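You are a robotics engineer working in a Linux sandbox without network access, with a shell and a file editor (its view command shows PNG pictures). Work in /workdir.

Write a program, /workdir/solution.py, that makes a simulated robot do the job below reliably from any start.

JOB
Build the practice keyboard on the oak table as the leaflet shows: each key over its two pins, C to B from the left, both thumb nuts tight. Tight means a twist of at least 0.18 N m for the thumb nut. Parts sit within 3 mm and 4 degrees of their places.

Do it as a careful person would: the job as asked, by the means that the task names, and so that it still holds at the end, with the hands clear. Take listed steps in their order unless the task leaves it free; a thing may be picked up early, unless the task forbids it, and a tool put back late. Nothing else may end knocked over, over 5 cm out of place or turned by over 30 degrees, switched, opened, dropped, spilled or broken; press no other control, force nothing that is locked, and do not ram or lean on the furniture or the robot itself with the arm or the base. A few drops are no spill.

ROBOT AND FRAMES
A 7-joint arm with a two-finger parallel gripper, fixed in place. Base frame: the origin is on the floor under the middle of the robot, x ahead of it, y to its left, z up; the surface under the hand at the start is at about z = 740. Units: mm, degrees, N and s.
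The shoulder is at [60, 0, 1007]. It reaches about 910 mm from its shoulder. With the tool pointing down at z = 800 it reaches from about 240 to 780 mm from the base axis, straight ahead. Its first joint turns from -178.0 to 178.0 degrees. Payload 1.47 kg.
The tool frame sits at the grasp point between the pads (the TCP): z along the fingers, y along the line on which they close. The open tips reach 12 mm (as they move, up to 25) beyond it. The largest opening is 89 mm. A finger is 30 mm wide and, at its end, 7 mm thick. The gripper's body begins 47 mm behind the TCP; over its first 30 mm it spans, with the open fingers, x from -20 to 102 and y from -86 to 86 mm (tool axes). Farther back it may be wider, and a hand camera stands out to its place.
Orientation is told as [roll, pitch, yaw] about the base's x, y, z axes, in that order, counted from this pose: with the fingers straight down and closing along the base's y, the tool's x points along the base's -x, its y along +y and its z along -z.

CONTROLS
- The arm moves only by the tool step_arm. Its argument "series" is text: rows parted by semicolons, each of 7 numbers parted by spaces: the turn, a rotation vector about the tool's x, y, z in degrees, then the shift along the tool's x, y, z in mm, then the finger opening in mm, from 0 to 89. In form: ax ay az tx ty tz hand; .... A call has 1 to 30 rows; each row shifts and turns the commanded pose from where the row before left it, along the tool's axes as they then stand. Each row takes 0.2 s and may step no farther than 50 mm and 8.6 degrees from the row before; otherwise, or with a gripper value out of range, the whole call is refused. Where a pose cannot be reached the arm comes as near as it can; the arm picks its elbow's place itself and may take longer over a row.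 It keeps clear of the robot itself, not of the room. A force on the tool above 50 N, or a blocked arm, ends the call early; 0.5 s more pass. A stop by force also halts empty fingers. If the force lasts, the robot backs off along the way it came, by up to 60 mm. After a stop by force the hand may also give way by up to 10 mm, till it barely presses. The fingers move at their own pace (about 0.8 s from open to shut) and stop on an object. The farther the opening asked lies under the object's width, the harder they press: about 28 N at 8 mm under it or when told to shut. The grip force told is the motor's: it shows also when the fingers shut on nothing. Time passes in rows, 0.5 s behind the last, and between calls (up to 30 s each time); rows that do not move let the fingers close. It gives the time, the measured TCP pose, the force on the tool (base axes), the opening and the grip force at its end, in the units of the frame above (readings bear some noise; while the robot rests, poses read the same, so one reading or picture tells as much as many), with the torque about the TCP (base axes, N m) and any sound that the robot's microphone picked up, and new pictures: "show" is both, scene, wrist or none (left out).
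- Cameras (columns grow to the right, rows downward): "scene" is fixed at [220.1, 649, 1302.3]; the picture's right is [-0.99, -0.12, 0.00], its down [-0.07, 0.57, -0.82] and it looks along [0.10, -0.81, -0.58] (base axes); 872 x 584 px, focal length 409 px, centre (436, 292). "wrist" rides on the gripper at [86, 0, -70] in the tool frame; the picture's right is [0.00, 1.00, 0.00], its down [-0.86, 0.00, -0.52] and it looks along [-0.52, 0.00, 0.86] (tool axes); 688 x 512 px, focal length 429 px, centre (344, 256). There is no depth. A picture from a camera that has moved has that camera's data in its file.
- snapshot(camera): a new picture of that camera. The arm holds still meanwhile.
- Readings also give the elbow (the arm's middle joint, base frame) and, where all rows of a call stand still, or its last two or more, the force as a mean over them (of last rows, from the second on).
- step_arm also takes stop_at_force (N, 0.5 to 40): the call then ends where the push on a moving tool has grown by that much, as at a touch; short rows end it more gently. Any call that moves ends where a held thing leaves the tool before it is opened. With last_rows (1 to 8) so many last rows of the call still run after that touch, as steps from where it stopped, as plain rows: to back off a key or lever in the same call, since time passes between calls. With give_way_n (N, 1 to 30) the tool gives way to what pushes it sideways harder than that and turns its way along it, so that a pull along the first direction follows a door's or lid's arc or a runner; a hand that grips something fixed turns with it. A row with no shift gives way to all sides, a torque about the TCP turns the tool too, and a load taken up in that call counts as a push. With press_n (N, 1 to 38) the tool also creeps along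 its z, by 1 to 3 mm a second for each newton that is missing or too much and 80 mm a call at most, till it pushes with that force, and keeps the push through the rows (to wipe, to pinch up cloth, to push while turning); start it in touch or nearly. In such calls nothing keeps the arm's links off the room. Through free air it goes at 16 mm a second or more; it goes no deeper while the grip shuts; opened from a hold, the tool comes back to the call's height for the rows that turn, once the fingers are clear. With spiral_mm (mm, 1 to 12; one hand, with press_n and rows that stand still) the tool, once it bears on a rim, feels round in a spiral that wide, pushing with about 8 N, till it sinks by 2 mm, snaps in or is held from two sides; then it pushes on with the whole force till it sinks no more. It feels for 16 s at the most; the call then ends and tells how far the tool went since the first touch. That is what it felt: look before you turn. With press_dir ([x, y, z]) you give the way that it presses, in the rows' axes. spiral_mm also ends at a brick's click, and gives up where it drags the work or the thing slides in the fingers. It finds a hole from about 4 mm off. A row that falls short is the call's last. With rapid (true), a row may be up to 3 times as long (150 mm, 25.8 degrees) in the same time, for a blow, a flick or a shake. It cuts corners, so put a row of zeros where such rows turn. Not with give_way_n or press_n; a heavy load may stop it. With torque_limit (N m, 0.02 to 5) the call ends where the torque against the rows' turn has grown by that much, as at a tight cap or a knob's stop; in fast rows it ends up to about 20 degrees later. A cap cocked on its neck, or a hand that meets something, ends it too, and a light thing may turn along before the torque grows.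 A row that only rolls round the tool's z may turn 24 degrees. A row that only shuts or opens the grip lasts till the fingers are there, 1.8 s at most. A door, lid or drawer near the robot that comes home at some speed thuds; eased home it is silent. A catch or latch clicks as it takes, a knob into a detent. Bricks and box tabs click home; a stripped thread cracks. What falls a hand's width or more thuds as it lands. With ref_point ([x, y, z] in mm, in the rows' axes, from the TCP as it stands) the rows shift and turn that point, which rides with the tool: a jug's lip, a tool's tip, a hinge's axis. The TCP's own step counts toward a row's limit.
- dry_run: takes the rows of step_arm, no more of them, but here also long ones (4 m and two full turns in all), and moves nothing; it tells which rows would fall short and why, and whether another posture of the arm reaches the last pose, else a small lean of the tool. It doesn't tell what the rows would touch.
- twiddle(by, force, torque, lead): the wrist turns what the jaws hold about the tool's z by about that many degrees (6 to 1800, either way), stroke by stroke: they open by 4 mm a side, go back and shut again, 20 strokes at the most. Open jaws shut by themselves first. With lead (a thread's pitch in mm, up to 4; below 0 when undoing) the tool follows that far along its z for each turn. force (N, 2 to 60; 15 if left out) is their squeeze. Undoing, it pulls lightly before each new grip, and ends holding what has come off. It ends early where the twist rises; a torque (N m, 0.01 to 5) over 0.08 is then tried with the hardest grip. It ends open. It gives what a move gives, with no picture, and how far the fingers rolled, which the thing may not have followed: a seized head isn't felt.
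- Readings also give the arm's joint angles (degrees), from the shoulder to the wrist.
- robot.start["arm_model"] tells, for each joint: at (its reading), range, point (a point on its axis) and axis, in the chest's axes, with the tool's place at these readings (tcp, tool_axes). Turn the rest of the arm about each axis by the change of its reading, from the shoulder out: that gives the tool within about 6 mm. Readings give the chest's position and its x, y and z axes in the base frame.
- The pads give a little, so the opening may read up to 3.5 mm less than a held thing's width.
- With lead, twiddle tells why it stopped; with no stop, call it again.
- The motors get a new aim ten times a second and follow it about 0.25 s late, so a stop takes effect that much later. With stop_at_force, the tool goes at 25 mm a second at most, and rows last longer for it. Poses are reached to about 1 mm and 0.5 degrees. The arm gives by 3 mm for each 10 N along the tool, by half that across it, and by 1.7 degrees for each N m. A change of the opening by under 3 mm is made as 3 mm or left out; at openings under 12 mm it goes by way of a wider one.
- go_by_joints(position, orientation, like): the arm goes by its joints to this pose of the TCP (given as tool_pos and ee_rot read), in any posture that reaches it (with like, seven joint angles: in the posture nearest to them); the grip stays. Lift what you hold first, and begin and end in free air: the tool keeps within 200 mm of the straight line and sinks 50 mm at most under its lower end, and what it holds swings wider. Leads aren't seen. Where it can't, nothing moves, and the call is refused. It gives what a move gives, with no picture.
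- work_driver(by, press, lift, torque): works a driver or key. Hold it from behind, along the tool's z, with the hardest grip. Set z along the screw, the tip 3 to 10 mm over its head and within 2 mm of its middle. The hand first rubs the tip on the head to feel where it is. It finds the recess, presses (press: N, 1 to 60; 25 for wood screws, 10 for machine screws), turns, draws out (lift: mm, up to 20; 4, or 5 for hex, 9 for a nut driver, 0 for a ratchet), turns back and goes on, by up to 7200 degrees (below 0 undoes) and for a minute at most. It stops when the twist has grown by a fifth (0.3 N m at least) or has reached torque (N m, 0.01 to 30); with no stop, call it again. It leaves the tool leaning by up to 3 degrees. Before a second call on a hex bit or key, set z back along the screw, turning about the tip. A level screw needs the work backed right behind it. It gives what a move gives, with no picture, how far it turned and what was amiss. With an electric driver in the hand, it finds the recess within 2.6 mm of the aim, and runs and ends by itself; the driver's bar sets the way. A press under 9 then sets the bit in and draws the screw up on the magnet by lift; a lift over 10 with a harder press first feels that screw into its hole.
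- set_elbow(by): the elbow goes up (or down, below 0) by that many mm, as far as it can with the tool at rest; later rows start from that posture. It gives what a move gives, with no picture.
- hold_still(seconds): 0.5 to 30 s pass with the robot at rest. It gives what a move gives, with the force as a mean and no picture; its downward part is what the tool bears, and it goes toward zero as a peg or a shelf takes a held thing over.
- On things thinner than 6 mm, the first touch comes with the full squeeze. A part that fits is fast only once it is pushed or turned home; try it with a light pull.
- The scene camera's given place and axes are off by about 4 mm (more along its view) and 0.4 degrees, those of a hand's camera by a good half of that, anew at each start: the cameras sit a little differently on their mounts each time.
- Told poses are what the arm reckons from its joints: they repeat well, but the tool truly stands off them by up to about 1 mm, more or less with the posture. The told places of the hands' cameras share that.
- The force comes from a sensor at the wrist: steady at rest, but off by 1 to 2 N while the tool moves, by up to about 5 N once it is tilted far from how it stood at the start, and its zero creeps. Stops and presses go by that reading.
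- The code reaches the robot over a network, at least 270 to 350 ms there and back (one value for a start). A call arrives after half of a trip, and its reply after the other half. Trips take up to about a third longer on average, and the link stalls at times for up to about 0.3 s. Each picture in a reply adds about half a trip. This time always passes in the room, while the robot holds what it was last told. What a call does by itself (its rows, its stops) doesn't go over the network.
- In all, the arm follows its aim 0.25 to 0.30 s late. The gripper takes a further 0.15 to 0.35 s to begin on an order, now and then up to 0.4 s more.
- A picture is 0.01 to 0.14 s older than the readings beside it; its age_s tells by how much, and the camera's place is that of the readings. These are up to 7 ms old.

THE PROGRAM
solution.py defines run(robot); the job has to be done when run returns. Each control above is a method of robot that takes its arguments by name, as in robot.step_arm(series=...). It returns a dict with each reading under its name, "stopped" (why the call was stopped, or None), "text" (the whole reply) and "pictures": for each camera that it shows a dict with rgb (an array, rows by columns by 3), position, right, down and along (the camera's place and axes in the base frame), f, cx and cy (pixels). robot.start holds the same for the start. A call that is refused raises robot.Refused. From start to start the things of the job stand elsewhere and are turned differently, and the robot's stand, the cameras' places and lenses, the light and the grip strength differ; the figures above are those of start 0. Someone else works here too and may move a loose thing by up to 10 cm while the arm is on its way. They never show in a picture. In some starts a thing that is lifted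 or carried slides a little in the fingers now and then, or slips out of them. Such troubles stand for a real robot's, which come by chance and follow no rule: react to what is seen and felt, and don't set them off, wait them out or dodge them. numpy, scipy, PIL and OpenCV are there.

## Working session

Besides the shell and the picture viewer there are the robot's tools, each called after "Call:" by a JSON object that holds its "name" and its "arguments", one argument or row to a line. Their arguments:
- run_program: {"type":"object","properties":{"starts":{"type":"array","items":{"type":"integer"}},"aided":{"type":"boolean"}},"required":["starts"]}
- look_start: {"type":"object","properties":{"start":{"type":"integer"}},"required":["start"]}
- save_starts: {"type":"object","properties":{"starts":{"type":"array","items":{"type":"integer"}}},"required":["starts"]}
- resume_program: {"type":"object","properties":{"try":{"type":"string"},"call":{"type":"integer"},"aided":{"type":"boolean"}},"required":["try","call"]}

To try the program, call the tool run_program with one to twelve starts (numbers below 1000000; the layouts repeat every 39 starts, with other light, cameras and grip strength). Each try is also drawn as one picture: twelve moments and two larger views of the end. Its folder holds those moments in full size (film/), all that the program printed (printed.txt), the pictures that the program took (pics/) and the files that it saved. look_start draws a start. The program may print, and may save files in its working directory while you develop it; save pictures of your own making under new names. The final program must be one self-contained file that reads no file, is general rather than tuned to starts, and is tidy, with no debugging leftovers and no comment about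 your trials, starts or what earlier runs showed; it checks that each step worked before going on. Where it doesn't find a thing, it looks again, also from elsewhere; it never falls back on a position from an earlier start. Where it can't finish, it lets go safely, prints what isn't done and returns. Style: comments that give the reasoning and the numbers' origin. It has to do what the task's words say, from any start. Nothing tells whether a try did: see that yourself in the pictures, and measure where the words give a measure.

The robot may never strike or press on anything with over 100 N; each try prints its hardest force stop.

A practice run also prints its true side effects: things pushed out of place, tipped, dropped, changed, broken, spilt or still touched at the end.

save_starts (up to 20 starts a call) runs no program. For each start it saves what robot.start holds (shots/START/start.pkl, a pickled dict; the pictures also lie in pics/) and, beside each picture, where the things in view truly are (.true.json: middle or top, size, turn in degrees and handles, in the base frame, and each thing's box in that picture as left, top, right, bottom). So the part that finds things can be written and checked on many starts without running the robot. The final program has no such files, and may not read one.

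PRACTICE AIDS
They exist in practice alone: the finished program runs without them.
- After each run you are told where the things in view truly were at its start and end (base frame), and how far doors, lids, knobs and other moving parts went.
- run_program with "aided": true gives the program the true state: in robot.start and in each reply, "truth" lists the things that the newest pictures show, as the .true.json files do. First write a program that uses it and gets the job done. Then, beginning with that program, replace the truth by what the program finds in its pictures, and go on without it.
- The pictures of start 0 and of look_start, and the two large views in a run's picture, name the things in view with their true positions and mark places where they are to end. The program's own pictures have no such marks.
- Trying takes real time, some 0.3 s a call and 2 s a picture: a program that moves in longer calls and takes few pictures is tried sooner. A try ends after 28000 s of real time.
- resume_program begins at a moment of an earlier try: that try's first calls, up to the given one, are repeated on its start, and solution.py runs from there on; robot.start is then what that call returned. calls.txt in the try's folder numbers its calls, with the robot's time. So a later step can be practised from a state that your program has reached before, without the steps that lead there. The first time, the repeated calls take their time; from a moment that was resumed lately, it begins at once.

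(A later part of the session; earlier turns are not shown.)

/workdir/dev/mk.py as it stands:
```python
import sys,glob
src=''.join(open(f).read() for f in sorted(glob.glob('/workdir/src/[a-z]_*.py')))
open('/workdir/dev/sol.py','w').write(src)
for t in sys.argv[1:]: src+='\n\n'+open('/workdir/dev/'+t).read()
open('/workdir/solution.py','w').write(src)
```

View /workdir/view/end143.png

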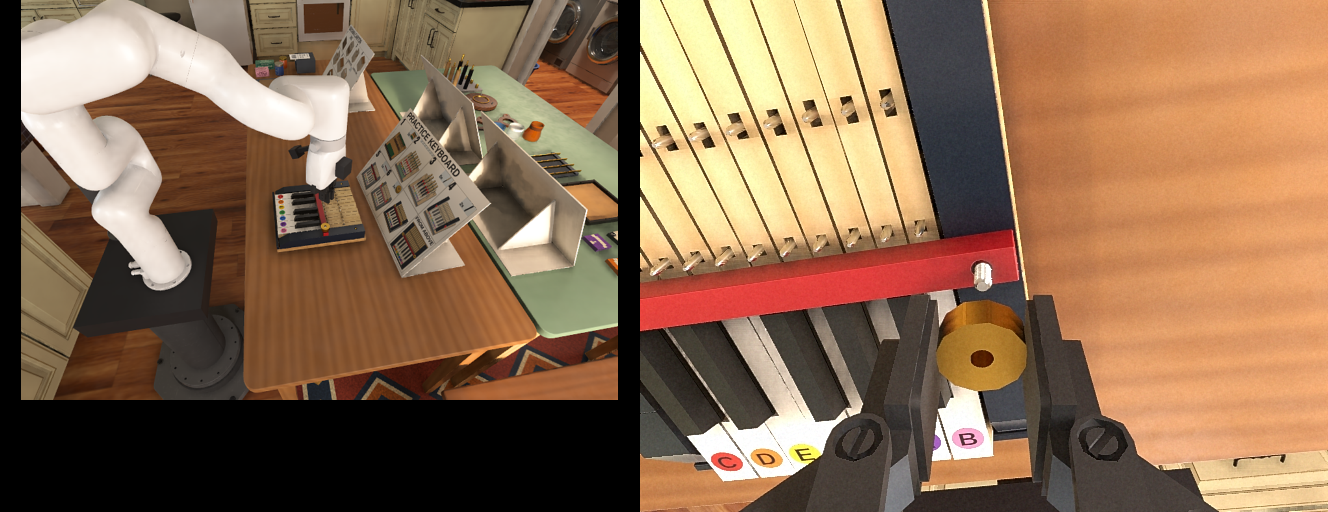

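Call:
{"name": "run_program", "arguments": {
  "starts": [153,154,155,156,157,158,159,160,161,162,163,164]
}}

```text
start 153: the program ran to its end; ended at 1226 s after 514 calls; force stops 0; side effects: none; picture: runs/057_start153/film.png
truly, at the start (base frame, mm): red dot key middle [185.0, 659.0, 749.0], turned 44.0 degrees; orange dot key middle [357.0, 746.0, 749.0], turned 45.0 degrees; yellow dot key middle [71.0, 521.0, 749.0], turned 38.0 degrees; green dot key middle [231.0, 674.0, 749.0], turned 44.0 degrees; blue dot key middle [129.0, 547.0, 749.0], turned 48.0 degrees; purple dot key middle [284.0, 731.0, 749.0], turned 37.0 degrees; pink dot key middle [153.0, 620.0, 749.0], turned 49.0 degrees; sharp key middle [457.0, 137.0, 755.0], turned -135.0 degrees; sharp key middle [521.0, 151.0, 755.0], turned -137.0 degrees; sharp key middle [518.0, 198.0, 755.0], turned -135.0 degrees; sharp key middle [547.0, 248.0, 755.0], turned -131.0 degrees; sharp key middle [600.0, 255.0, 755.0], turned 40.0 degrees; end block middle [636.0, 276.0, 756.0], turned -135.0 degrees; end block middle [723.0, 344.0, 756.0], turned -161.0 degrees; key rail middle [280.0, 314.0, 747.0], turned -55.0 degrees; thumb nut middle [422.0, 114.0, 747.0], turned 24.0 degrees
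truly, at the end (base frame, mm): red dot key middle [359.0, 486.0, 778.0], turned -45.0 degrees; orange dot key middle [375.0, 470.0, 778.0], turned -45.0 degrees; yellow dot key middle [392.0, 453.0, 778.0], turned -45.0 degrees; green dot key middle [408.0, 437.0, 778.0], turned -45.0 degrees; blue dot key middle [425.0, 421.0, 778.0], turned -45.0 degrees; purple dot key middle [441.0, 404.0, 778.0], turned -46.0 degrees; pink dot key middle [458.0, 388.0, 778.0], turned -46.0 degrees; sharp key middle [383.0, 498.0, 784.0], turned -45.0 degrees; sharp key middle [404.0, 479.0, 784.0], turned -45.0 degrees; sharp key middle [432.0, 449.0, 784.0], turned -46.0 degrees; sharp key middle [451.0, 430.0, 784.0], turned -46.0 degrees; sharp key middle [470.0, 411.0, 784.0], turned -45.0 degrees; end block middle [340.0, 506.0, 773.0], turned -45.0 degrees; end block middle [478.0, 369.0, 773.0], turned -45.0 degrees; key rail middle [415.0, 443.0, 796.0], turned -45.0 degrees; thumb nut middle [346.0, 512.0, 810.0], turned 41.0 degrees
The keyboard is built.

start 154: the program ran to its end; ended at 1153 s after 484 calls; force stops 0; side effects: none; picture: runs/057_start154/film.png
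truly, at the start (base frame, mm): red dot key middle [429.0, 403.0, 749.0], turned 178.0 degrees; orange dot key middle [598.0, 407.0, 749.0], turned 2.0 degrees; yellow dot key middle [273.0, 457.0, 749.0], turned -174.0 degrees; green dot key middle [478.0, 375.0, 749.0], turned -4.0 degrees; blue dot key middle [330.0, 395.0, 749.0], turned 0.0 degrees; purple dot key middle [530.0, 401.0, 749.0], turned 3.0 degrees; pink dot key middle [375.0, 395.0, 749.0], turned 0.0 degrees; sharp key middle [247.0, -142.0, 755.0], turned 177.0 degrees; sharp key middle [322.0, -111.0, 755.0], turned 177.0 degrees; sharp key middle [356.0, -126.0, 755.0], turned -180.0 degrees; sharp key middle [403.0, -108.0, 755.0], turned -178.0 degrees; sharp key middle [449.0, -111.0, 755.0], turned -180.0 degrees; end block middle [500.0, -178.0, 756.0], turned 178.0 degrees; end block middle [571.0, -154.0, 756.0], turned -178.0 degrees; key rail middle [248.0, 184.0, 747.0], turned -92.0 degrees; thumb nut middle [439.0, -265.0, 747.0], turned 177.0 degrees
truly, at the end (base frame, mm): red dot key middle [447.0, 192.0, 778.0], turned -90.0 degrees; orange dot key middle [447.0, 168.0, 778.0], turned -90.0 degrees; yellow dot key middle [448.0, 145.0, 778.0], turned -90.0 degrees; green dot key middle [448.0, 122.0, 778.0], turned -90.0 degrees; blue dot key middle [448.0, 98.0, 778.0], turned -90.0 degrees; purple dot key middle [448.0, 74.0, 778.0], turned -91.0 degrees; pink dot key middle [448.0, 51.0, 778.0], turned -90.0 degrees; sharp key middle [473.0, 182.0, 784.0], turned -91.0 degrees; sharp key middle [473.0, 154.0, 784.0], turned -91.0 degrees; sharp key middle [473.0, 113.0, 784.0], turned -91.0 degrees; sharp key middle [473.0, 86.0, 784.0], turned -91.0 degrees; sharp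 key middle [473.0, 59.0, 784.0], turned -90.0 degrees; end block middle [447.0, 219.0, 773.0], turned -91.0 degrees; end block middle [448.0, 24.0, 773.0], turned -90.0 degrees; key rail middle [456.0, 121.0, 796.0], turned -90.0 degrees; thumb nut middle [457.0, 23.0, 810.0], turned -173.0 degrees
The keyboard is built.

start 155: the program ran to its end; ended at 1111 s after 448 calls; force stops 0; side effects: none; picture: runs/057_start155/film.png
truly, at the start (base frame, mm): red dot key middle [484.0, 344.0, 749.0], turned 178.0 degrees; orange dot key middle [648.0, 285.0, 749.0], turned -5.0 degrees; yellow dot key middle [335.0, 282.0, 749.0], turned -2.0 degrees; green dot key middle [535.0, 333.0, 749.0], turned -2.0 degrees; blue dot key middle [380.0, 295.0, 749.0], turned 0.0 degrees; purple dot key middle [584.0, 295.0, 749.0], turned 0.0 degrees; pink dot key middle [430.0, 328.0, 749.0], turned -2.0 degrees; sharp key middle [328.0, -268.0, 755.0], turned 178.0 degrees; sharp key middle [363.0, -226.0, 755.0], turned -180.0 degrees; sharp key middle [400.0, -257.0, 755.0], turned -178.0 degrees; sharp key middle [448.0, -237.0, 755.0], turned -7.0 degrees; sharp key middle [492.0, -226.0, 755.0], turned -180.0 degrees; end block middle [537.0, -251.0, 756.0], turned -178.0 degrees; end block middle [636.0, -255.0, 756.0], turned 163.0 degrees; key rail middle [326.0, -36.0, 747.0], turned -92.0 degrees; thumb nut middle [287.0, -355.0, 747.0], turned -23.0 degrees
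truly, at the end (base frame, mm): red dot key middle [497.0, 91.0, 778.0], turned -90.0 degrees; orange dot key middle [497.0, 67.0, 778.0], turned -90.0 degrees; yellow dot key middle [497.0, 44.0, 778.0], turned -90.0 degrees; green dot key middle [497.0, 21.0, 778.0], turned -90.0 degrees; blue dot key middle [497.0, -3.0, 778.0], turned -90.0 degrees; purple dot key middle [497.0, -26.0, 778.0], turned -90.0 degrees; pink dot key middle [497.0, -50.0, 778.0], turned -90.0 degrees; sharp key middle [522.0, 53.0, 784.0], turned -89.0 degrees; sharp key middle [523.0, 81.0, 784.0], turned -90.0 degrees; sharp key middle [522.0, 12.0, 784.0], turned -91.0 degrees; sharp key middle [522.0, -15.0, 784.0], turned -91.0 degrees; sharp key middle [522.0, -42.0, 784.0], turned -90.0 degrees; end block middle [498.0, 118.0, 773.0], turned -90.0 degrees; end block middle [498.0, -78.0, 773.0], turned -90.0 degrees; key rail middle [506.0, 20.0, 796.0], turned -90.0 degrees; thumb nut middle [506.0, 118.0, 810.0], turned 26.0 degrees
The keyboard is built.

start 156: the program ran to its end; ended at 1160 s after 472 calls; force stops 0; side effects: none; picture: runs/057_start156/film.png
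truly, at the start (base frame, mm): red dot key middle [475.0, 216.0, 749.0], turned 0.0 degrees; orange dot key middle [734.0, 240.0, 749.0], turned 168.0 degrees; yellow dot key middle [302.0, 186.0, 749.0], turned 1.0 degrees; green dot key middle [527.0, 177.0, 749.0], turned 3.0 degrees; blue dot key middle [350.0, 214.0, 749.0], turned 2.0 degrees; purple dot key middle [601.0, 241.0, 749.0], turned 6.0 degrees; pink dot key middle [412.0, 238.0, 749.0], turned -1.0 degrees; sharp key middle [321.0, -345.0, 755.0], turned -173.0 degrees; sharp key middle [367.0, -345.0, 755.0], turned -178.0 degrees; sharp key middle [412.0, -353.0, 755.0], turned 179.0 degrees; sharp key middle [448.0, -317.0, 755.0], turned 178.0 degrees; sharp key middle [506.0, -338.0, 755.0], turned 178.0 degrees; end block middle [574.0, -339.0, 756.0], turned -178.0 degrees; end block middle [629.0, -364.0, 756.0], turned 2.0 degrees; key rail middle [314.0, -114.0, 747.0], turned -84.0 degrees; thumb nut middle [346.0, -516.0, 747.0], turned 115.0 degrees
truly, at the end (base frame, mm): red dot key middle [498.0, -9.0, 778.0], turned -90.0 degrees; orange dot key middle [499.0, -33.0, 778.0], turned -90.0 degrees; yellow dot key middle [498.0, -56.0, 778.0], turned -91.0 degrees; green dot key middle [498.0, -79.0, 778.0], turned -91.0 degrees; blue dot key middle [498.0, -103.0, 778.0], turned -91.0 degrees; purple dot key middle [498.0, -127.0, 778.0], turned -90.0 degrees; pink dot key middle [498.0, -150.0, 778.0], turned -90.0 degrees; sharp key middle [523.0, -19.0, 784.0], turned -90.0 degrees; sharp key middle [524.0, -47.0, 784.0], turned -90.0 degrees; sharp key middle [523.0, -88.0, 784.0], turned -91.0 degrees; sharp key middle [523.0, -115.0, 784.0], turned -91.0 degrees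; sharp key middle [523.0, -142.0, 784.0], turned -90.0 degrees; end block middle [499.0, 17.0, 773.0], turned -90.0 degrees; end block middle [498.0, -178.0, 773.0], turned -90.0 degrees; key rail middle [507.0, -80.0, 796.0], turned -90.0 degrees; thumb nut middle [507.0, 18.0, 810.0], turned 155.0 degrees
The keyboard is built.

start 157: the program ran to its end; ended at 1237 s after 520 calls; force stops 0; side effects: none; picture: runs/057_start157/film.png
truly, at the start (base frame, mm): red dot key middle [479.0, 404.0, 749.0], turned -4.0 degrees; orange dot key middle [669.0, 419.0, 749.0], turned -8.0 degrees; yellow dot key middle [306.0, 432.0, 749.0], turned -4.0 degrees; green dot key middle [540.0, 416.0, 749.0], turned 0.0 degrees; blue dot key middle [376.0, 403.0, 749.0], turned -3.0 degrees; purple dot key middle [599.0, 435.0, 749.0], turned 2.0 degrees; pink dot key middle [424.0, 412.0, 749.0], turned 1.0 degrees; sharp key middle [322.0, -148.0, 755.0], turned 174.0 degrees; sharp key middle [363.0, -126.0, 755.0], turned -180.0 degrees; sharp key middle [399.0, -144.0, 755.0], turned 178.0 degrees; sharp key middle [447.0, -131.0, 755.0], turned -172.0 degrees; sharp key middle [492.0, -126.0, 755.0], turned -180.0 degrees; end block middle [542.0, -148.0, 756.0], turned -178.0 degrees; end block middle [608.0, -153.0, 756.0], turned -6.0 degrees; key rail middle [307.0, 164.0, 747.0], turned -87.0 degrees; thumb nut middle [314.0, -293.0, 747.0], turned -100.0 degrees
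truly, at the end (base frame, mm): red dot key middle [498.0, 191.0, 778.0], turned -90.0 degrees; orange dot key middle [497.0, 167.0, 778.0], turned -90.0 degrees; yellow dot key middle [498.0, 144.0, 778.0], turned -90.0 degrees; green dot key middle [498.0, 121.0, 778.0], turned -90.0 degrees; blue dot key middle [498.0, 97.0, 778.0], turned -90.0 degrees; purple dot key middle [498.0, 73.0, 778.0], turned -90.0 degrees; pink dot key middle [498.0, 50.0, 778.0], turned -90.0 degrees; sharp key middle [523.0, 181.0, 784.0], turned -90.0 degrees; sharp key middle [523.0, 153.0, 784.0], turned -90.0 degrees; sharp key middle [523.0, 112.0, 784.0], turned -91.0 degrees; sharp key middle [523.0, 85.0, 784.0], turned -91.0 degrees; sharp key middle [523.0, 58.0, 784.0], turned -90.0 degrees; end block middle [498.0, 218.0, 773.0], turned -89.0 degrees; end block middle [498.0, 23.0, 773.0], turned -90.0 degrees; key rail middle [507.0, 120.0, 796.0], turned -90.0 degrees; thumb nut middle [507.0, 218.0, 810.0], turned -49.0 degrees
The keyboard is built.

start 158: the program ran to its end; ended at 1055 s after 456 calls; force stops 0; side effects: none; picture: runs/057_start158/film.png
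truly, at the start (base frame, mm): red dot key middle [189.0, 546.0, 749.0], turned 42.0 degrees; orange dot key middle [398.0, 609.0, 749.0], turned 46.0 degrees; yellow dot key middle [99.0, 444.0, 749.0], turned 44.0 degrees; green dot key middle [202.0, 617.0, 749.0], turned 51.0 degrees; blue dot key middle [139.0, 469.0, 749.0], turned 45.0 degrees; purple dot key middle [277.0, 657.0, 749.0], turned 40.0 degrees; pink dot key middle [163.0, 509.0, 749.0], turned 45.0 degrees; sharp key middle [451.0, 63.0, 755.0], turned -134.0 degrees; sharp key middle [480.0, 99.0, 755.0], turned -131.0 degrees; sharp key middle [522.0, 133.0, 755.0], turned -140.0 degrees; sharp key middle [544.0, 169.0, 755.0], turned -135.0 degrees; sharp key middle [590.0, 183.0, 755.0], turned -140.0 degrees; end block middle [630.0, 222.0, 756.0], turned -132.0 degrees; end block middle [715.0, 247.0, 756.0], turned 40.0 degrees; key rail middle [295.0, 237.0, 747.0], turned -41.0 degrees; thumb nut middle [576.0, -27.0, 747.0], turned -107.0 degrees
truly, at the end (base frame, mm): red dot key middle [359.0, 416.0, 778.0], turned -45.0 degrees; orange dot key middle [375.0, 399.0, 778.0], turned -45.0 degrees; yellow dot key middle [392.0, 382.0, 778.0], turned -45.0 degrees; green dot key middle [409.0, 366.0, 778.0], turned -45.0 degrees; blue dot key middle [425.0, 349.0, 778.0], turned -45.0 degrees; purple dot key middle [442.0, 332.0, 778.0], turned -45.0 degrees; pink dot key middle [458.0, 316.0, 778.0], turned -45.0 degrees; sharp key middle [383.0, 427.0, 784.0], turned -46.0 degrees; sharp key middle [403.0, 407.0, 784.0], turned -45.0 degrees; sharp key middle [433.0, 379.0, 784.0], turned -45.0 degrees; sharp key middle [452.0, 359.0, 784.0], turned -45.0 degrees; sharp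 key middle [471.0, 339.0, 784.0], turned -45.0 degrees; end block middle [340.0, 435.0, 773.0], turned -45.0 degrees; end block middle [478.0, 297.0, 773.0], turned -45.0 degrees; key rail middle [415.0, 372.0, 796.0], turned -45.0 degrees; thumb nut middle [346.0, 441.0, 810.0], turned -73.0 degrees
The keyboard is built.

start 159: the program ran to its end; ended at 1184 s after 516 calls; force stops 0; side effects: none; picture: runs/057_start159/film.png
truly, at the start (base frame, mm): red dot key middle [430.0, 328.0, 749.0], turned -6.0 degrees; orange dot key middle [584.0, 368.0, 749.0], turned 4.0 degrees; yellow dot key middle [276.0, 403.0, 749.0], turned 7.0 degrees; green dot key middle [489.0, 345.0, 749.0], turned 0.0 degrees; blue dot key middle [330.0, 345.0, 749.0], turned 0.0 degrees; purple dot key middle [534.0, 345.0, 749.0], turned 0.0 degrees; pink dot key middle [376.0, 344.0, 749.0], turned -1.0 degrees; sharp key middle [281.0, -171.0, 755.0], turned 180.0 degrees; sharp key middle [313.0, -176.0, 755.0], turned -180.0 degrees; sharp key middle [361.0, -223.0, 755.0], turned -175.0 degrees; sharp key middle [411.0, -182.0, 755.0], turned -180.0 degrees; sharp key middle [447.0, -190.0, 755.0], turned 178.0 degrees; end block middle [494.0, -196.0, 756.0], turned -180.0 degrees; end block middle [543.0, -227.0, 756.0], turned 178.0 degrees; key rail middle [265.0, 65.0, 747.0], turned -82.0 degrees; thumb nut middle [270.0, -305.0, 747.0], turned 146.0 degrees
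truly, at the end (base frame, mm): red dot key middle [447.0, 140.0, 778.0], turned -90.0 degrees; orange dot key middle [447.0, 117.0, 778.0], turned -90.0 degrees; yellow dot key middle [447.0, 93.0, 778.0], turned -90.0 degrees; green dot key middle [447.0, 70.0, 778.0], turned -90.0 degrees; blue dot key middle [448.0, 47.0, 778.0], turned -90.0 degrees; purple dot key middle [447.0, 23.0, 778.0], turned -90.0 degrees; pink dot key middle [447.0, -1.0, 778.0], turned -90.0 degrees; sharp key middle [473.0, 131.0, 784.0], turned -90.0 degrees; sharp key middle [472.0, 103.0, 784.0], turned -89.0 degrees; sharp key middle [472.0, 62.0, 784.0], turned -91.0 degrees; sharp key middle [472.0, 35.0, 784.0], turned -91.0 degrees; sharp key middle [472.0, 8.0, 784.0], turned -90.0 degrees; end block middle [447.0, 168.0, 773.0], turned -90.0 degrees; end block middle [448.0, -28.0, 773.0], turned -90.0 degrees; key rail middle [456.0, 70.0, 796.0], turned -90.0 degrees; thumb nut middle [456.0, 168.0, 810.0], turned -164.0 degrees
The keyboard is built.

start 160: the program ran to its end; ended at 1171 s after 494 calls; force stops 0; side effects: none; picture: runs/057_start160/film.png
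truly, at the start (base frame, mm): red dot key middle [490.0, 347.0, 749.0], turned 2.0 degrees; orange dot key middle [630.0, 372.0, 749.0], turned 2.0 degrees; yellow dot key middle [309.0, 339.0, 749.0], turned 5.0 degrees; green dot key middle [537.0, 335.0, 749.0], turned 1.0 degrees; blue dot key middle [380.0, 396.0, 749.0], turned 179.0 degrees; purple dot key middle [583.0, 361.0, 749.0], turned 1.0 degrees; pink dot key middle [434.0, 370.0, 749.0], turned -4.0 degrees; sharp key middle [307.0, -216.0, 755.0], turned -174.0 degrees; sharp key middle [361.0, -202.0, 755.0], turned -173.0 degrees; sharp key middle [419.0, -162.0, 755.0], turned -179.0 degrees; sharp key middle [463.0, -181.0, 755.0], turned 180.0 degrees; sharp key middle [492.0, -176.0, 755.0], turned -180.0 degrees; end block middle [541.0, -205.0, 756.0], turned 177.0 degrees; end block middle [604.0, -217.0, 756.0], turned 174.0 degrees; key rail middle [315.0, 17.0, 747.0], turned 89.0 degrees; thumb nut middle [357.0, -330.0, 747.0], turned 88.0 degrees
truly, at the end (base frame, mm): red dot key middle [497.0, 141.0, 778.0], turned -90.0 degrees; orange dot key middle [497.0, 117.0, 778.0], turned -90.0 degrees; yellow dot key middle [497.0, 94.0, 778.0], turned -90.0 degrees; green dot key middle [497.0, 70.0, 778.0], turned -90.0 degrees; blue dot key middle [497.0, 47.0, 778.0], turned -90.0 degrees; purple dot key middle [497.0, 23.0, 778.0], turned -90.0 degrees; pink dot key middle [497.0, 0.0, 778.0], turned -90.0 degrees; sharp key middle [522.0, 131.0, 784.0], turned -90.0 degrees; sharp key middle [523.0, 103.0, 784.0], turned -90.0 degrees; sharp key middle [522.0, 62.0, 784.0], turned -91.0 degrees; sharp key middle [523.0, 35.0, 784.0], turned -91.0 degrees; sharp key middle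 [523.0, 8.0, 784.0], turned -90.0 degrees; end block middle [498.0, 168.0, 773.0], turned -90.0 degrees; end block middle [498.0, -28.0, 773.0], turned -90.0 degrees; key rail middle [507.0, 71.0, 796.0], turned 90.0 degrees; thumb nut middle [506.0, 168.0, 810.0], turned 130.0 degrees
The keyboard is built.

start 161: the program ran to its end; ended at 1123 s after 449 calls; force stops 0; side effects: none; picture: runs/057_start161/film.png
truly, at the start (base frame, mm): red dot key middle [469.0, 267.0, 749.0], turned 2.0 degrees; orange dot key middle [638.0, 253.0, 749.0], turned -3.0 degrees; yellow dot key middle [327.0, 278.0, 749.0], turned 0.0 degrees; green dot key middle [523.0, 243.0, 749.0], turned 1.0 degrees; blue dot key middle [380.0, 240.0, 749.0], turned 0.0 degrees; purple dot key middle [590.0, 267.0, 749.0], turned 0.0 degrees; pink dot key middle [425.0, 245.0, 749.0], turned 0.0 degrees; sharp key middle [311.0, -270.0, 755.0], turned -177.0 degrees; sharp key middle [363.0, -293.0, 755.0], turned 177.0 degrees; sharp key middle [422.0, -302.0, 755.0], turned 0.0 degrees; sharp key middle [456.0, -267.0, 755.0], turned -176.0 degrees; sharp key middle [492.0, -276.0, 755.0], turned -180.0 degrees; end block middle [531.0, -298.0, 756.0], turned 180.0 degrees; end block middle [672.0, -300.0, 756.0], turned 165.0 degrees; key rail middle [331.0, -31.0, 747.0], turned -85.0 degrees; thumb nut middle [386.0, -438.0, 747.0], turned -73.0 degrees
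truly, at the end (base frame, mm): red dot key middle [498.0, 41.0, 778.0], turned -90.0 degrees; orange dot key middle [498.0, 17.0, 778.0], turned -90.0 degrees; yellow dot key middle [497.0, -6.0, 778.0], turned -90.0 degrees; green dot key middle [498.0, -30.0, 778.0], turned -90.0 degrees; blue dot key middle [498.0, -53.0, 778.0], turned -90.0 degrees; purple dot key middle [498.0, -77.0, 778.0], turned -90.0 degrees; pink dot key middle [498.0, -100.0, 778.0], turned -90.0 degrees; sharp key middle [522.0, 32.0, 784.0], turned -91.0 degrees; sharp key middle [523.0, 3.0, 784.0], turned -90.0 degrees; sharp key middle [523.0, -38.0, 784.0], turned -91.0 degrees; sharp key middle [523.0, -65.0, 784.0], turned -91.0 degrees; sharp key middle [523.0, -92.0, 784.0], turned -90.0 degrees; end block middle [498.0, 68.0, 773.0], turned -90.0 degrees; end block middle [498.0, -128.0, 773.0], turned -90.0 degrees; key rail middle [506.0, -30.0, 796.0], turned -90.0 degrees; thumb nut middle [506.0, 68.0, 810.0], turned -34.0 degrees
The keyboard is built.

start 162: the program ran to its end; ended at 901 s after 504 calls; force stops 6, the hardest at 66 N; side effects: none; picture: runs/057_start162/film.png
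truly, at the start (base frame, mm): red dot key middle [159.0, 576.0, 749.0], turned -130.0 degrees; orange dot key middle [349.0, 802.0, 749.0], turned -127.0 degrees; yellow dot key middle [51.0, 477.0, 749.0], turned 36.0 degrees; green dot key middle [207.0, 595.0, 749.0], turned 45.0 degrees; blue dot key middle [131.0, 477.0, 749.0], turned 45.0 degrees; purple dot key middle [276.0, 651.0, 749.0], turned 30.0 degrees; pink dot key middle [163.0, 509.0, 749.0], turned 45.0 degrees; sharp key middle [451.0, 50.0, 755.0], turned -137.0 degrees; sharp key middle [487.0, 104.0, 755.0], turned -132.0 degrees; sharp key middle [531.0, 118.0, 755.0], turned -140.0 degrees; sharp key middle [534.0, 168.0, 755.0], turned -134.0 degrees; sharp key middle [592.0, 186.0, 755.0], turned 42.0 degrees; end block middle [628.0, 216.0, 756.0], turned -133.0 degrees; end block middle [697.0, 264.0, 756.0], turned -134.0 degrees; key rail middle [255.0, 291.0, 747.0], turned -43.0 degrees; thumb nut middle [582.0, -1.0, 747.0], turned -16.0 degrees
truly, at the end (base frame, mm): red dot key middle [359.0, 417.0, 778.0], turned -45.0 degrees; orange dot key middle [375.0, 400.0, 778.0], turned -45.0 degrees; yellow dot key middle [392.0, 383.0, 778.0], turned -45.0 degrees; green dot key middle [409.0, 367.0, 778.0], turned -45.0 degrees; blue dot key middle [425.0, 350.0, 778.0], turned -46.0 degrees; purple dot key middle [442.0, 334.0, 778.0], turned -46.0 degrees; pink dot key middle [458.0, 317.0, 778.0], turned -45.0 degrees; sharp key middle [383.0, 428.0, 784.0], turned -45.0 degrees; sharp key middle [403.0, 408.0, 784.0], turned -45.0 degrees; sharp key middle [445.0, 69.0, 755.0], turned -133.0 degrees; sharp key middle [470.0, 340.0, 784.0], turned -46.0 degrees; end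 block middle [628.0, 216.0, 756.0], turned -133.0 degrees; end block middle [697.0, 264.0, 756.0], turned -134.0 degrees; key rail middle [255.0, 291.0, 747.0], turned -43.0 degrees; thumb nut middle [582.0, -1.0, 747.0], turned -16.0 degrees; thumb nut middle [665.0, 44.0, 747.0], turned 107.0 degrees
Stopped: the arm has fallen short.  Not fitted: F sharp, left end block, right end block, key rail, left thumb nut, right thumb nut

start 163: the program ran to its end; ended at 1271 s after 545 calls; force stops 0; side effects: none; picture: runs/057_start163/film.png
truly, at the start (base frame, mm): red dot key middle [219.0, 525.0, 749.0], turned 41.0 degrees; orange dot key middle [350.0, 673.0, 749.0], turned 51.0 degrees; yellow dot key middle [117.0, 404.0, 749.0], turned 47.0 degrees; green dot key middle [280.0, 564.0, 749.0], turned 45.0 degrees; blue dot key middle [171.0, 420.0, 749.0], turned 46.0 degrees; purple dot key middle [336.0, 582.0, 749.0], turned 44.0 degrees; pink dot key middle [195.0, 472.0, 749.0], turned 44.0 degrees; sharp key middle [505.0, 21.0, 755.0], turned -136.0 degrees; sharp key middle [525.0, 53.0, 755.0], turned -139.0 degrees; sharp key middle [559.0, 82.0, 755.0], turned -136.0 degrees; sharp key middle [577.0, 134.0, 755.0], turned -137.0 degrees; sharp key middle [691.0, 235.0, 755.0], turned -134.0 degrees; end block middle [662.0, 165.0, 756.0], turned -138.0 degrees; end block middle [739.0, 254.0, 756.0], turned -137.0 degrees; key rail middle [327.0, 177.0, 747.0], turned -50.0 degrees; thumb nut middle [629.0, -56.0, 747.0], turned -82.0 degrees
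truly, at the end (base frame, mm): red dot key middle [391.0, 378.0, 778.0], turned -44.0 degrees; orange dot key middle [408.0, 361.0, 778.0], turned -44.0 degrees; yellow dot key middle [425.0, 346.0, 778.0], turned -44.0 degrees; green dot key middle [441.0, 329.0, 778.0], turned -45.0 degrees; blue dot key middle [459.0, 313.0, 778.0], turned -44.0 degrees; purple dot key middle [475.0, 297.0, 778.0], turned -44.0 degrees; pink dot key middle [492.0, 280.0, 778.0], turned -44.0 degrees; sharp key middle [415.0, 390.0, 784.0], turned -44.0 degrees; sharp key middle [436.0, 370.0, 784.0], turned -44.0 degrees; sharp key middle [465.0, 342.0, 784.0], turned -45.0 degrees; sharp key middle [485.0, 323.0, 784.0], turned -44.0 degrees; sharp key middle [504.0, 304.0, 784.0], turned -44.0 degrees; end block middle [372.0, 397.0, 773.0], turned -44.0 degrees; end block middle [513.0, 262.0, 773.0], turned -44.0 degrees; key rail middle [448.0, 335.0, 796.0], turned -44.0 degrees; thumb nut middle [378.0, 403.0, 810.0], turned -47.0 degrees
The keyboard is built.

start 164: the program ran to its end; ended at 1347 s after 510 calls; force stops 0; side effects: none; picture: runs/057_start164/film.png
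truly, at the start (base frame, mm): red dot key middle [177.0, 566.0, 749.0], turned 49.0 degrees; orange dot key middle [293.0, 668.0, 749.0], turned 42.0 degrees; yellow dot key middle [88.0, 445.0, 749.0], turned 46.0 degrees; green dot key middle [245.0, 588.0, 749.0], turned 44.0 degrees; blue dot key middle [124.0, 491.0, 749.0], turned 46.0 degrees; purple dot key middle [275.0, 622.0, 749.0], turned 45.0 degrees; pink dot key middle [163.0, 509.0, 749.0], turned 45.0 degrees; sharp key middle [488.0, 43.0, 755.0], turned 42.0 degrees; sharp key middle [489.0, 95.0, 755.0], turned -138.0 degrees; sharp key middle [533.0, 111.0, 755.0], turned -135.0 degrees; sharp key middle [547.0, 151.0, 755.0], turned -136.0 degrees; sharp key middle [563.0, 187.0, 755.0], turned -137.0 degrees; end block middle [634.0, 193.0, 756.0], turned -137.0 degrees; end block middle [691.0, 253.0, 756.0], turned -144.0 degrees; key rail middle [305.0, 206.0, 747.0], turned -49.0 degrees; thumb nut middle [595.0, -43.0, 747.0], turned 138.0 degrees
truly, at the end (base frame, mm): red dot key middle [359.0, 416.0, 778.0], turned -45.0 degrees; orange dot key middle [375.0, 399.0, 778.0], turned -45.0 degrees; yellow dot key middle [392.0, 382.0, 778.0], turned -45.0 degrees; green dot key middle [409.0, 366.0, 778.0], turned -46.0 degrees; blue dot key middle [425.0, 349.0, 778.0], turned -45.0 degrees; purple dot key middle [442.0, 333.0, 778.0], turned -45.0 degrees; pink dot key middle [459.0, 316.0, 778.0], turned -45.0 degrees; sharp key middle [384.0, 427.0, 784.0], turned -46.0 degrees; sharp key middle [403.0, 407.0, 784.0], turned -45.0 degrees; sharp key middle [432.0, 378.0, 784.0], turned -46.0 degrees; sharp key middle [451.0, 359.0, 784.0], turned -46.0 degrees; sharp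 key middle [471.0, 340.0, 784.0], turned -45.0 degrees; end block middle [340.0, 436.0, 773.0], turned -45.0 degrees; end block middle [478.0, 297.0, 773.0], turned -45.0 degrees; key rail middle [415.0, 373.0, 796.0], turned -45.0 degrees; thumb nut middle [346.0, 442.0, 810.0], turned -178.0 degrees
The keyboard is built.
```

View /workdir/runs/057_start162/film.png

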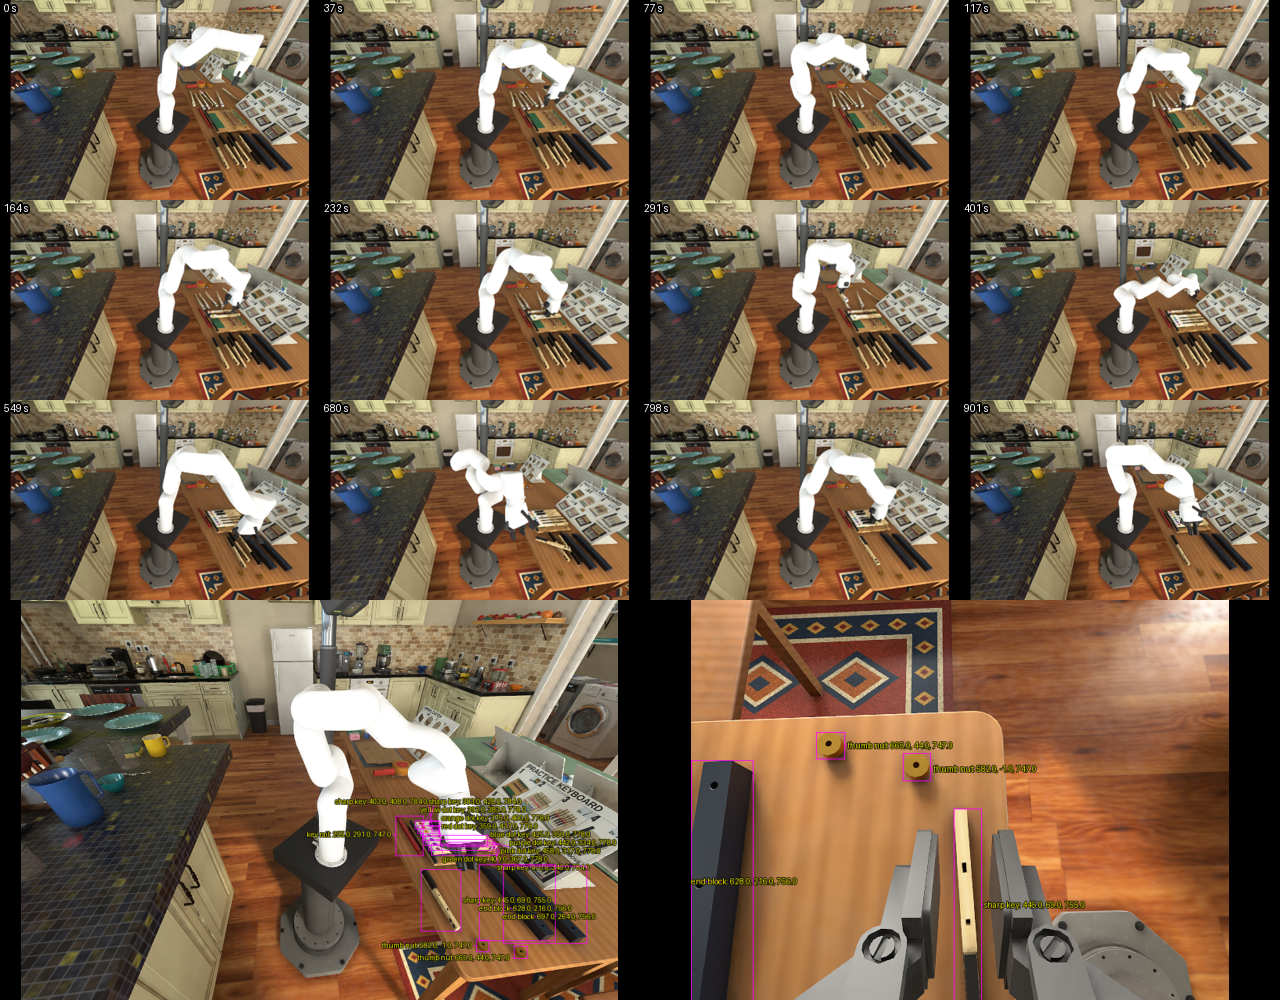

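```bash
cd /workdir; cat runs/057_start162/printed.txt; sed -n 300,504p runs/057_start162/calls.txt | awk '{printf "%s|", $0}' | sed 's/ s step_arm/a/g; s/ s go_by_joints/J/g; s/ s snapshot/S/g' | cut -c1-4000; cat dev/res.py
```

```text
Stopped: the arm has fallen short.  Not fitted: F sharp, left end block, right end block, key rail, left thumb nut, right thumb nut
300 512.3S|301 514.2a|302 515.3a|303 518.8a|304 520.7a|305 521.1S|306 522.8a|307 524.5a|308 526.4J|309 527.5a|310 527.9S|311 529.3a|312 531.0a|313 532.5a|314 534.8a|315 536.9a|316 538.8a|317 540.1a|318 542.2a|319 542.5S|320 543.8a|321 546.1a|322 548.5J|323 548.9S|324 550.8a|325 551.9a|326 555.4a|327 557.7a|328 558.0S|329 559.8a|330 561.4a|331 563.1J|332 565.0a|333 566.1a|334 568.8a|335 570.8J|336 571.2S|337 573.2J|338 573.5S|339 575.3J|340 575.7S|341 577.4J|342 577.8S|343 590.3a|344 592.6J|345 593.0S|346 594.9a|347 596.0a|348 599.2a|349 601.4a|350 603.0a|351 604.8a|352 606.6a|353 609.1a|354 611.0J|355 611.3S|356 613.2J|357 613.5S|358 615.3J|359 615.6S|360 617.4J|361 617.7S|362 628.9J|363 629.4S|364 632.1J|365 632.4S|366 635.0J|367 635.4S|368 637.2J|369 637.6S|370 640.7J|371 641.1S|372 642.9J|373 643.3S|374 645.1J|375 645.5S|376 647.3J|377 647.7S|378 651.3a|379 651.7S|380 680.4a|381 682.6J|382 683.0S|383 684.9a|384 686.0a|385 689.3a|386 691.2a|387 692.7a|388 694.5a|389 696.5J|390 698.4a|391 702.2a|392 704.0a|393 706.2a|394 708.7a|395 711.0J|396 711.3S|397 713.2J|398 713.6S|399 715.4J|400 715.7S|401 717.4J|402 717.8S|403 729.0a|404 731.7J|405 732.1S|406 734.0a|407 735.1a|408 738.6a|409 740.5a|410 740.8S|411 742.5a|412 744.2a|413 746.6J|414 747.7a|415 748.1S|416 749.6a|417 751.3a|418 752.8a|419 755.0a|420 757.1a|421 759.0a|422 760.3a|423 762.4a|424 762.7S|425 764.0a|426 766.1a|427 769.4J|428 769.8S|429 771.7a|430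 772.9a|431 776.3a|432 778.2a|433 778.6S|434 780.3a|435 782.0a|436 785.5J|437 786.5a|438 786.9S|439 788.5a|440 790.2a|441 791.7a|442 794.0a|443 796.1a|444 798.0a|445 799.3a|446 801.4a|447 801.7S|448 803.0a|449 805.8a|450 809.8J|451 810.1S|452 812.0a|453 813.1a|454 816.6a|455 818.5a|456 820.0a|457 821.7a|458 823.4J|459 826.8J|460 828.3J|461 830.2a|462 834.0a|463 835.9a|464 838.2a|465 839.7J|466 841.8J|467 843.1J|468 844.9a|469 846.0a|470 849.4a|471 851.3a|472 853.6a|473 858.0J|474 859.1a|475 861.1J|476 862.2a|477 864.1J|478 865.2a|479 867.0J|480 868.1a|481 870.0J|482 871.2a|483 873.1J|484 874.2a|485 875.9J|486 877.0a|487 878.5J|488 879.6a|489 881.1J|490 882.2a|491 883.8J|492 884.9a|493 886.5J|494 887.6a|495 889.2J|496 890.3a|497 891.8J|498 892.9a|499 894.4J|500 895.7a|501 897.6a|502 898.7a|503 900.8a|
# usage: res.py RUN START CALL [tails]  -> solution.py that resumes from the job state saved at that call
import sys,pickle,subprocess,numpy as np
run,s,call=map(int,sys.argv[1:4])
S=pickle.load(open(f'/workdir/runs/{run:03d}_start{s}/jobs.pkl','rb'))[call]
st=pickle.load(open(f'/workdir/shots/{s%39}/start.pkl','rb'))
A={k:st[k] for k in('arm_model','chest axes','chest position')}
open('/workdir/dev/_res.py','w').write(f'''
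_N0={call};_S={S!r};_A={A!r}
def _resume_init(s,robot):
    robot.start={{**robot.start,**_A}}
    SH={{x.name:x for x in [*WHITE_KEYS.values(),SHARP,BLOCK,RAIL,NUT]}}
    P=lambda p:Part(rolled(SH[p[0]],p[2] if p[2:] else 0),np.array(p[1]))
    real=Camera.__init__;Camera.__init__=lambda c,*a:c.__dict__.update({{'gain':np.ones(3,np.float32),**{{k:np.array(v,np.float32 if k=='gain' else float) for k,v in _S['cam'].items()}}}})
    robot.start['pictures']={{'wrist':None}};_real_init(s,robot)
    s.frame,s.leaflet=np.array(_S['frame']),np.array(_S['leaflet']);s.loose=[P(p) for p in _S['loose']]
    s.spots=[np.array(T) for T in _S['spots']];s.held=_S['held'] and P(_S['held'])
    s.todo=[[p for p in st if p.name in sum(_S['todo'],[])] for st in STEPS];s.arm.opening=_S['opening']
    s.built=[Part(p.shape,s.frame@p.pose) for p in sum(STEPS,[]) if p.name not in sum(_S['todo'],[])]
_real_init=Job.__init__;Job.__init__=_resume_init;Job.survey=lambda s:None
''')
subprocess.run(['python','/workdir/dev/mk.py','_res.py',*sys.argv[4:],'trace.py'])
```

```bash
cd /workdir; cp solution.py /workdir/dev/final_v1.py; cd dev; python mk.py trace.py; ls ../runs/057_start162/pics | tail -12
```

```text
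477_wrist.json
477_wrist.png
481_wrist.json
481_wrist.png
486_wrist.json
486_wrist.png
491_wrist.json
491_wrist.png
501_wrist.json
501_wrist.png
505_wrist.json
505_wrist.png
```

Call:
{"name": "run_program", "arguments": {
  "starts": [162]
}}

```text
start 162: the program ran to its end; ended at 1338 s after 547 calls; force stops 0; side effects: none; picture: runs/058_start162/film.png
truly, at the start (base frame, mm): red dot key middle [159.0, 576.0, 749.0], turned -130.0 degrees; orange dot key middle [349.0, 802.0, 749.0], turned -127.0 degrees; yellow dot key middle [51.0, 477.0, 749.0], turned 36.0 degrees; green dot key middle [207.0, 595.0, 749.0], turned 45.0 degrees; blue dot key middle [131.0, 477.0, 749.0], turned 45.0 degrees; purple dot key middle [276.0, 651.0, 749.0], turned 30.0 degrees; pink dot key middle [163.0, 509.0, 749.0], turned 45.0 degrees; sharp key middle [451.0, 50.0, 755.0], turned -137.0 degrees; sharp key middle [487.0, 104.0, 755.0], turned -132.0 degrees; sharp key middle [531.0, 118.0, 755.0], turned -140.0 degrees; sharp key middle [534.0, 168.0, 755.0], turned -134.0 degrees; sharp key middle [592.0, 186.0, 755.0], turned 42.0 degrees; end block middle [628.0, 216.0, 756.0], turned -133.0 degrees; end block middle [697.0, 264.0, 756.0], turned -134.0 degrees; key rail middle [255.0, 291.0, 747.0], turned -43.0 degrees; thumb nut middle [582.0, -1.0, 747.0], turned -16.0 degrees
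truly, at the end (base frame, mm): red dot key middle [358.0, 416.0, 778.0], turned -45.0 degrees; orange dot key middle [375.0, 399.0, 778.0], turned -45.0 degrees; yellow dot key middle [391.0, 383.0, 778.0], turned -45.0 degrees; green dot key middle [408.0, 367.0, 778.0], turned -45.0 degrees; blue dot key middle [424.0, 350.0, 778.0], turned -45.0 degrees; purple dot key middle [441.0, 333.0, 778.0], turned -46.0 degrees; pink dot key middle [458.0, 317.0, 778.0], turned -45.0 degrees; sharp key middle [382.0, 427.0, 784.0], turned -45.0 degrees; sharp key middle [403.0, 409.0, 784.0], turned -45.0 degrees; sharp key middle [432.0, 378.0, 784.0], turned -46.0 degrees; sharp key middle [451.0, 359.0, 784.0], turned -46.0 degrees; sharp key middle [470.0, 340.0, 784.0], turned -45.0 degrees; end block middle [339.0, 436.0, 773.0], turned -45.0 degrees; end block middle [478.0, 297.0, 773.0], turned -45.0 degrees; key rail middle [414.0, 371.0, 796.0], turned -45.0 degrees; thumb nut middle [345.0, 442.0, 810.0], turned 20.0 degrees
The keyboard is built.
```

```bash
cd /workdir; cat > solution.py <<'E'
def run(robot):
    print(robot.start['text'])
    robot.snapshot(camera='scene'); robot.snapshot(camera='wrist')
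E
python - <<'E'
from PIL import Image
import glob
fs=sorted(glob.glob('runs/057_start162/pics/*wrist.png'))[-4:]
M=Image.new('RGB',(4*430,320))
for k,f in enumerate(fs): M.paste(Image.open(f).resize((430,320)),(k*430,0));print(f)
M.save('view/l162.png')
E
```

```text
runs/057_start162/pics/486_wrist.png
runs/057_start162/pics/491_wrist.png
runs/057_start162/pics/501_wrist.png
runs/057_start162/pics/505_wrist.png
```

Call:
{"name": "resume_program", "arguments": {
  "try": "runs/057_start162",
  "call": 473
}}

```text
start 162: the program ran to its end; ended at 862 s after 2 calls; force stops 0; side effects: pk sharp3 is still touched; picture: runs/059_start162/film.png
truly, at the start (base frame, mm): red dot key middle [159.0, 576.0, 749.0], turned -130.0 degrees; orange dot key middle [349.0, 802.0, 749.0], turned -127.0 degrees; yellow dot key middle [51.0, 477.0, 749.0], turned 36.0 degrees; green dot key middle [207.0, 595.0, 749.0], turned 45.0 degrees; blue dot key middle [131.0, 477.0, 749.0], turned 45.0 degrees; purple dot key middle [276.0, 651.0, 749.0], turned 30.0 degrees; pink dot key middle [163.0, 509.0, 749.0], turned 45.0 degrees; sharp key middle [451.0, 50.0, 755.0], turned -137.0 degrees; sharp key middle [487.0, 104.0, 755.0], turned -132.0 degrees; sharp key middle [531.0, 118.0, 755.0], turned -140.0 degrees; sharp key middle [534.0, 168.0, 755.0], turned -134.0 degrees; sharp key middle [592.0, 186.0, 755.0], turned 42.0 degrees; end block middle [628.0, 216.0, 756.0], turned -133.0 degrees; end block middle [697.0, 264.0, 756.0], turned -134.0 degrees; key rail middle [255.0, 291.0, 747.0], turned -43.0 degrees; thumb nut middle [582.0, -1.0, 747.0], turned -16.0 degrees
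truly, at the end (base frame, mm): red dot key middle [359.0, 417.0, 778.0], turned -45.0 degrees; orange dot key middle [375.0, 400.0, 778.0], turned -45.0 degrees; yellow dot key middle [392.0, 383.0, 778.0], turned -45.0 degrees; green dot key middle [409.0, 367.0, 778.0], turned -45.0 degrees; blue dot key middle [425.0, 350.0, 778.0], turned -45.0 degrees; purple dot key middle [442.0, 334.0, 778.0], turned -46.0 degrees; pink dot key middle [458.0, 317.0, 778.0], turned -45.0 degrees; sharp key middle [383.0, 428.0, 784.0], turned -45.0 degrees; sharp key middle [403.0, 408.0, 784.0], turned -45.0 degrees; sharp key middle [466.0, 34.0, 846.0], turned -137.0 degrees; sharp key middle [451.0, 359.0, 784.0], turned -46.0 degrees; sharp key middle [470.0, 341.0, 784.0], turned -45.0 degrees; end block middle [628.0, 216.0, 756.0], turned -133.0 degrees; end block middle [697.0, 264.0, 756.0], turned -134.0 degrees; key rail middle [255.0, 291.0, 747.0], turned -43.0 degrees; thumb nut middle [582.0, -1.0, 747.0], turned -16.0 degrees
t: 861.1
tool_pos: [451.3, 50.6, 866.1]
ee_rot: [0.1, 45.0, 132.9]
wrist_force: [-0.3, 0.6, -0.4]
moment: [-0.05, -0.03, -0.03]
width: 12.0
grasp_force: 22.2
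joint angles: [18.6, -8.1, 5.6, 151.9, -70.0, 44.6, 127.7]
elbow: [68.0, 7.9, 1304.0]
chest position: [-0.0, -0.0, 1007.0]
chest axes: [[1.0, 0.0, 0.0], [0.0, 1.0, 0.0], [0.0, 0.0, 1.0]]
```

View /workdir/view/l162.png

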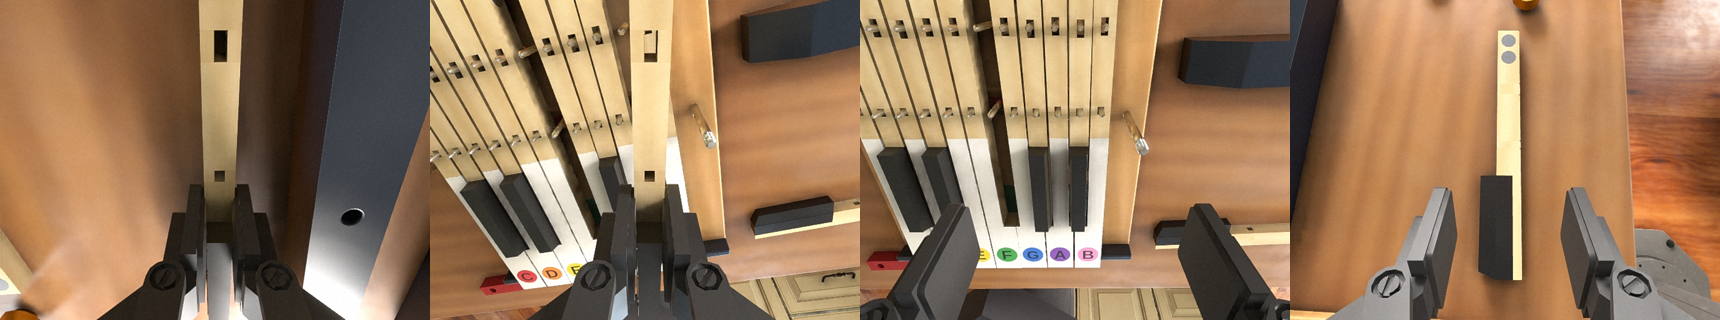

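```bash
cd /workdir; cat solution.py; ls runs | tail -3; ls dev/final_v1.py; sed -n 470,480p runs/057_start162/calls.txt
```

```text
def run(robot):
    print(robot.start['text'])
    robot.snapshot(camera='scene'); robot.snapshot(camera='wrist')
057_start164
058_start162
059_start162
dev/final_v1.py
470 849.4 s step_arm
471 851.3 s step_arm
472 853.6 s step_arm
473 858.0 s go_by_joints
474 859.1 s step_arm
475 861.1 s go_by_joints
476 862.2 s step_arm
477 864.1 s go_by_joints
478 865.2 s step_arm
479 867.0 s go_by_joints
480 868.1 s step_arm
```

Call:
{"name": "resume_program", "arguments": {
  "try": "runs/057_start162",
  "call": 474
}}

```text
start 162: the program ran to its end; ended at 863 s after 2 calls; force stops 0; side effects: pk sharp3 is still touched; picture: runs/060_start162/film.png
truly, at the start (base frame, mm): red dot key middle [159.0, 576.0, 749.0], turned -130.0 degrees; orange dot key middle [349.0, 802.0, 749.0], turned -127.0 degrees; yellow dot key middle [51.0, 477.0, 749.0], turned 36.0 degrees; green dot key middle [207.0, 595.0, 749.0], turned 45.0 degrees; blue dot key middle [131.0, 477.0, 749.0], turned 45.0 degrees; purple dot key middle [276.0, 651.0, 749.0], turned 30.0 degrees; pink dot key middle [163.0, 509.0, 749.0], turned 45.0 degrees; sharp key middle [451.0, 50.0, 755.0], turned -137.0 degrees; sharp key middle [487.0, 104.0, 755.0], turned -132.0 degrees; sharp key middle [531.0, 118.0, 755.0], turned -140.0 degrees; sharp key middle [534.0, 168.0, 755.0], turned -134.0 degrees; sharp key middle [592.0, 186.0, 755.0], turned 42.0 degrees; end block middle [628.0, 216.0, 756.0], turned -133.0 degrees; end block middle [697.0, 264.0, 756.0], turned -134.0 degrees; key rail middle [255.0, 291.0, 747.0], turned -43.0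 degrees; thumb nut middle [582.0, -1.0, 747.0], turned -16.0 degrees
truly, at the end (base frame, mm): red dot key middle [359.0, 417.0, 778.0], turned -45.0 degrees; orange dot key middle [375.0, 400.0, 778.0], turned -45.0 degrees; yellow dot key middle [392.0, 383.0, 778.0], turned -45.0 degrees; green dot key middle [409.0, 367.0, 778.0], turned -45.0 degrees; blue dot key middle [425.0, 350.0, 778.0], turned -45.0 degrees; purple dot key middle [442.0, 334.0, 778.0], turned -46.0 degrees; pink dot key middle [458.0, 317.0, 778.0], turned -45.0 degrees; sharp key middle [383.0, 428.0, 784.0], turned -45.0 degrees; sharp key middle [403.0, 408.0, 784.0], turned -45.0 degrees; sharp key middle [466.0, 34.0, 846.0], turned -137.0 degrees; sharp key middle [451.0, 359.0, 784.0], turned -46.0 degrees; sharp key middle [470.0, 341.0, 784.0], turned -45.0 degrees; end block middle [628.0, 216.0, 756.0], turned -133.0 degrees; end block middle [697.0, 264.0, 756.0], turned -134.0 degrees; key rail middle [255.0, 291.0, 747.0], turned -43.0 degrees; thumb nut middle [582.0, -1.0, 747.0], turned -16.0 degrees
t: 862.2
tool_pos: [451.4, 50.4, 866.2]
ee_rot: [0.1, 45.0, 132.9]
wrist_force: [-0.4, 0.5, -0.3]
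mean force: [-0.46, 0.46, -0.51]
moment: [-0.03, -0.03, -0.01]
width: 12.0
grasp_force: 22.0
joint angles: [18.5, -8.1, 5.6, 151.9, -70.0, 44.6, 127.6]
elbow: [67.9, 8.1, 1304.0]
joints allow a turn about the tool's z of: [40.0, -300.0]
chest position: [-0.0, -0.0, 1007.0]
chest axes: [[1.0, 0.0, 0.0], [0.0, 1.0, 0.0], [0.0, 0.0, 1.0]]
```

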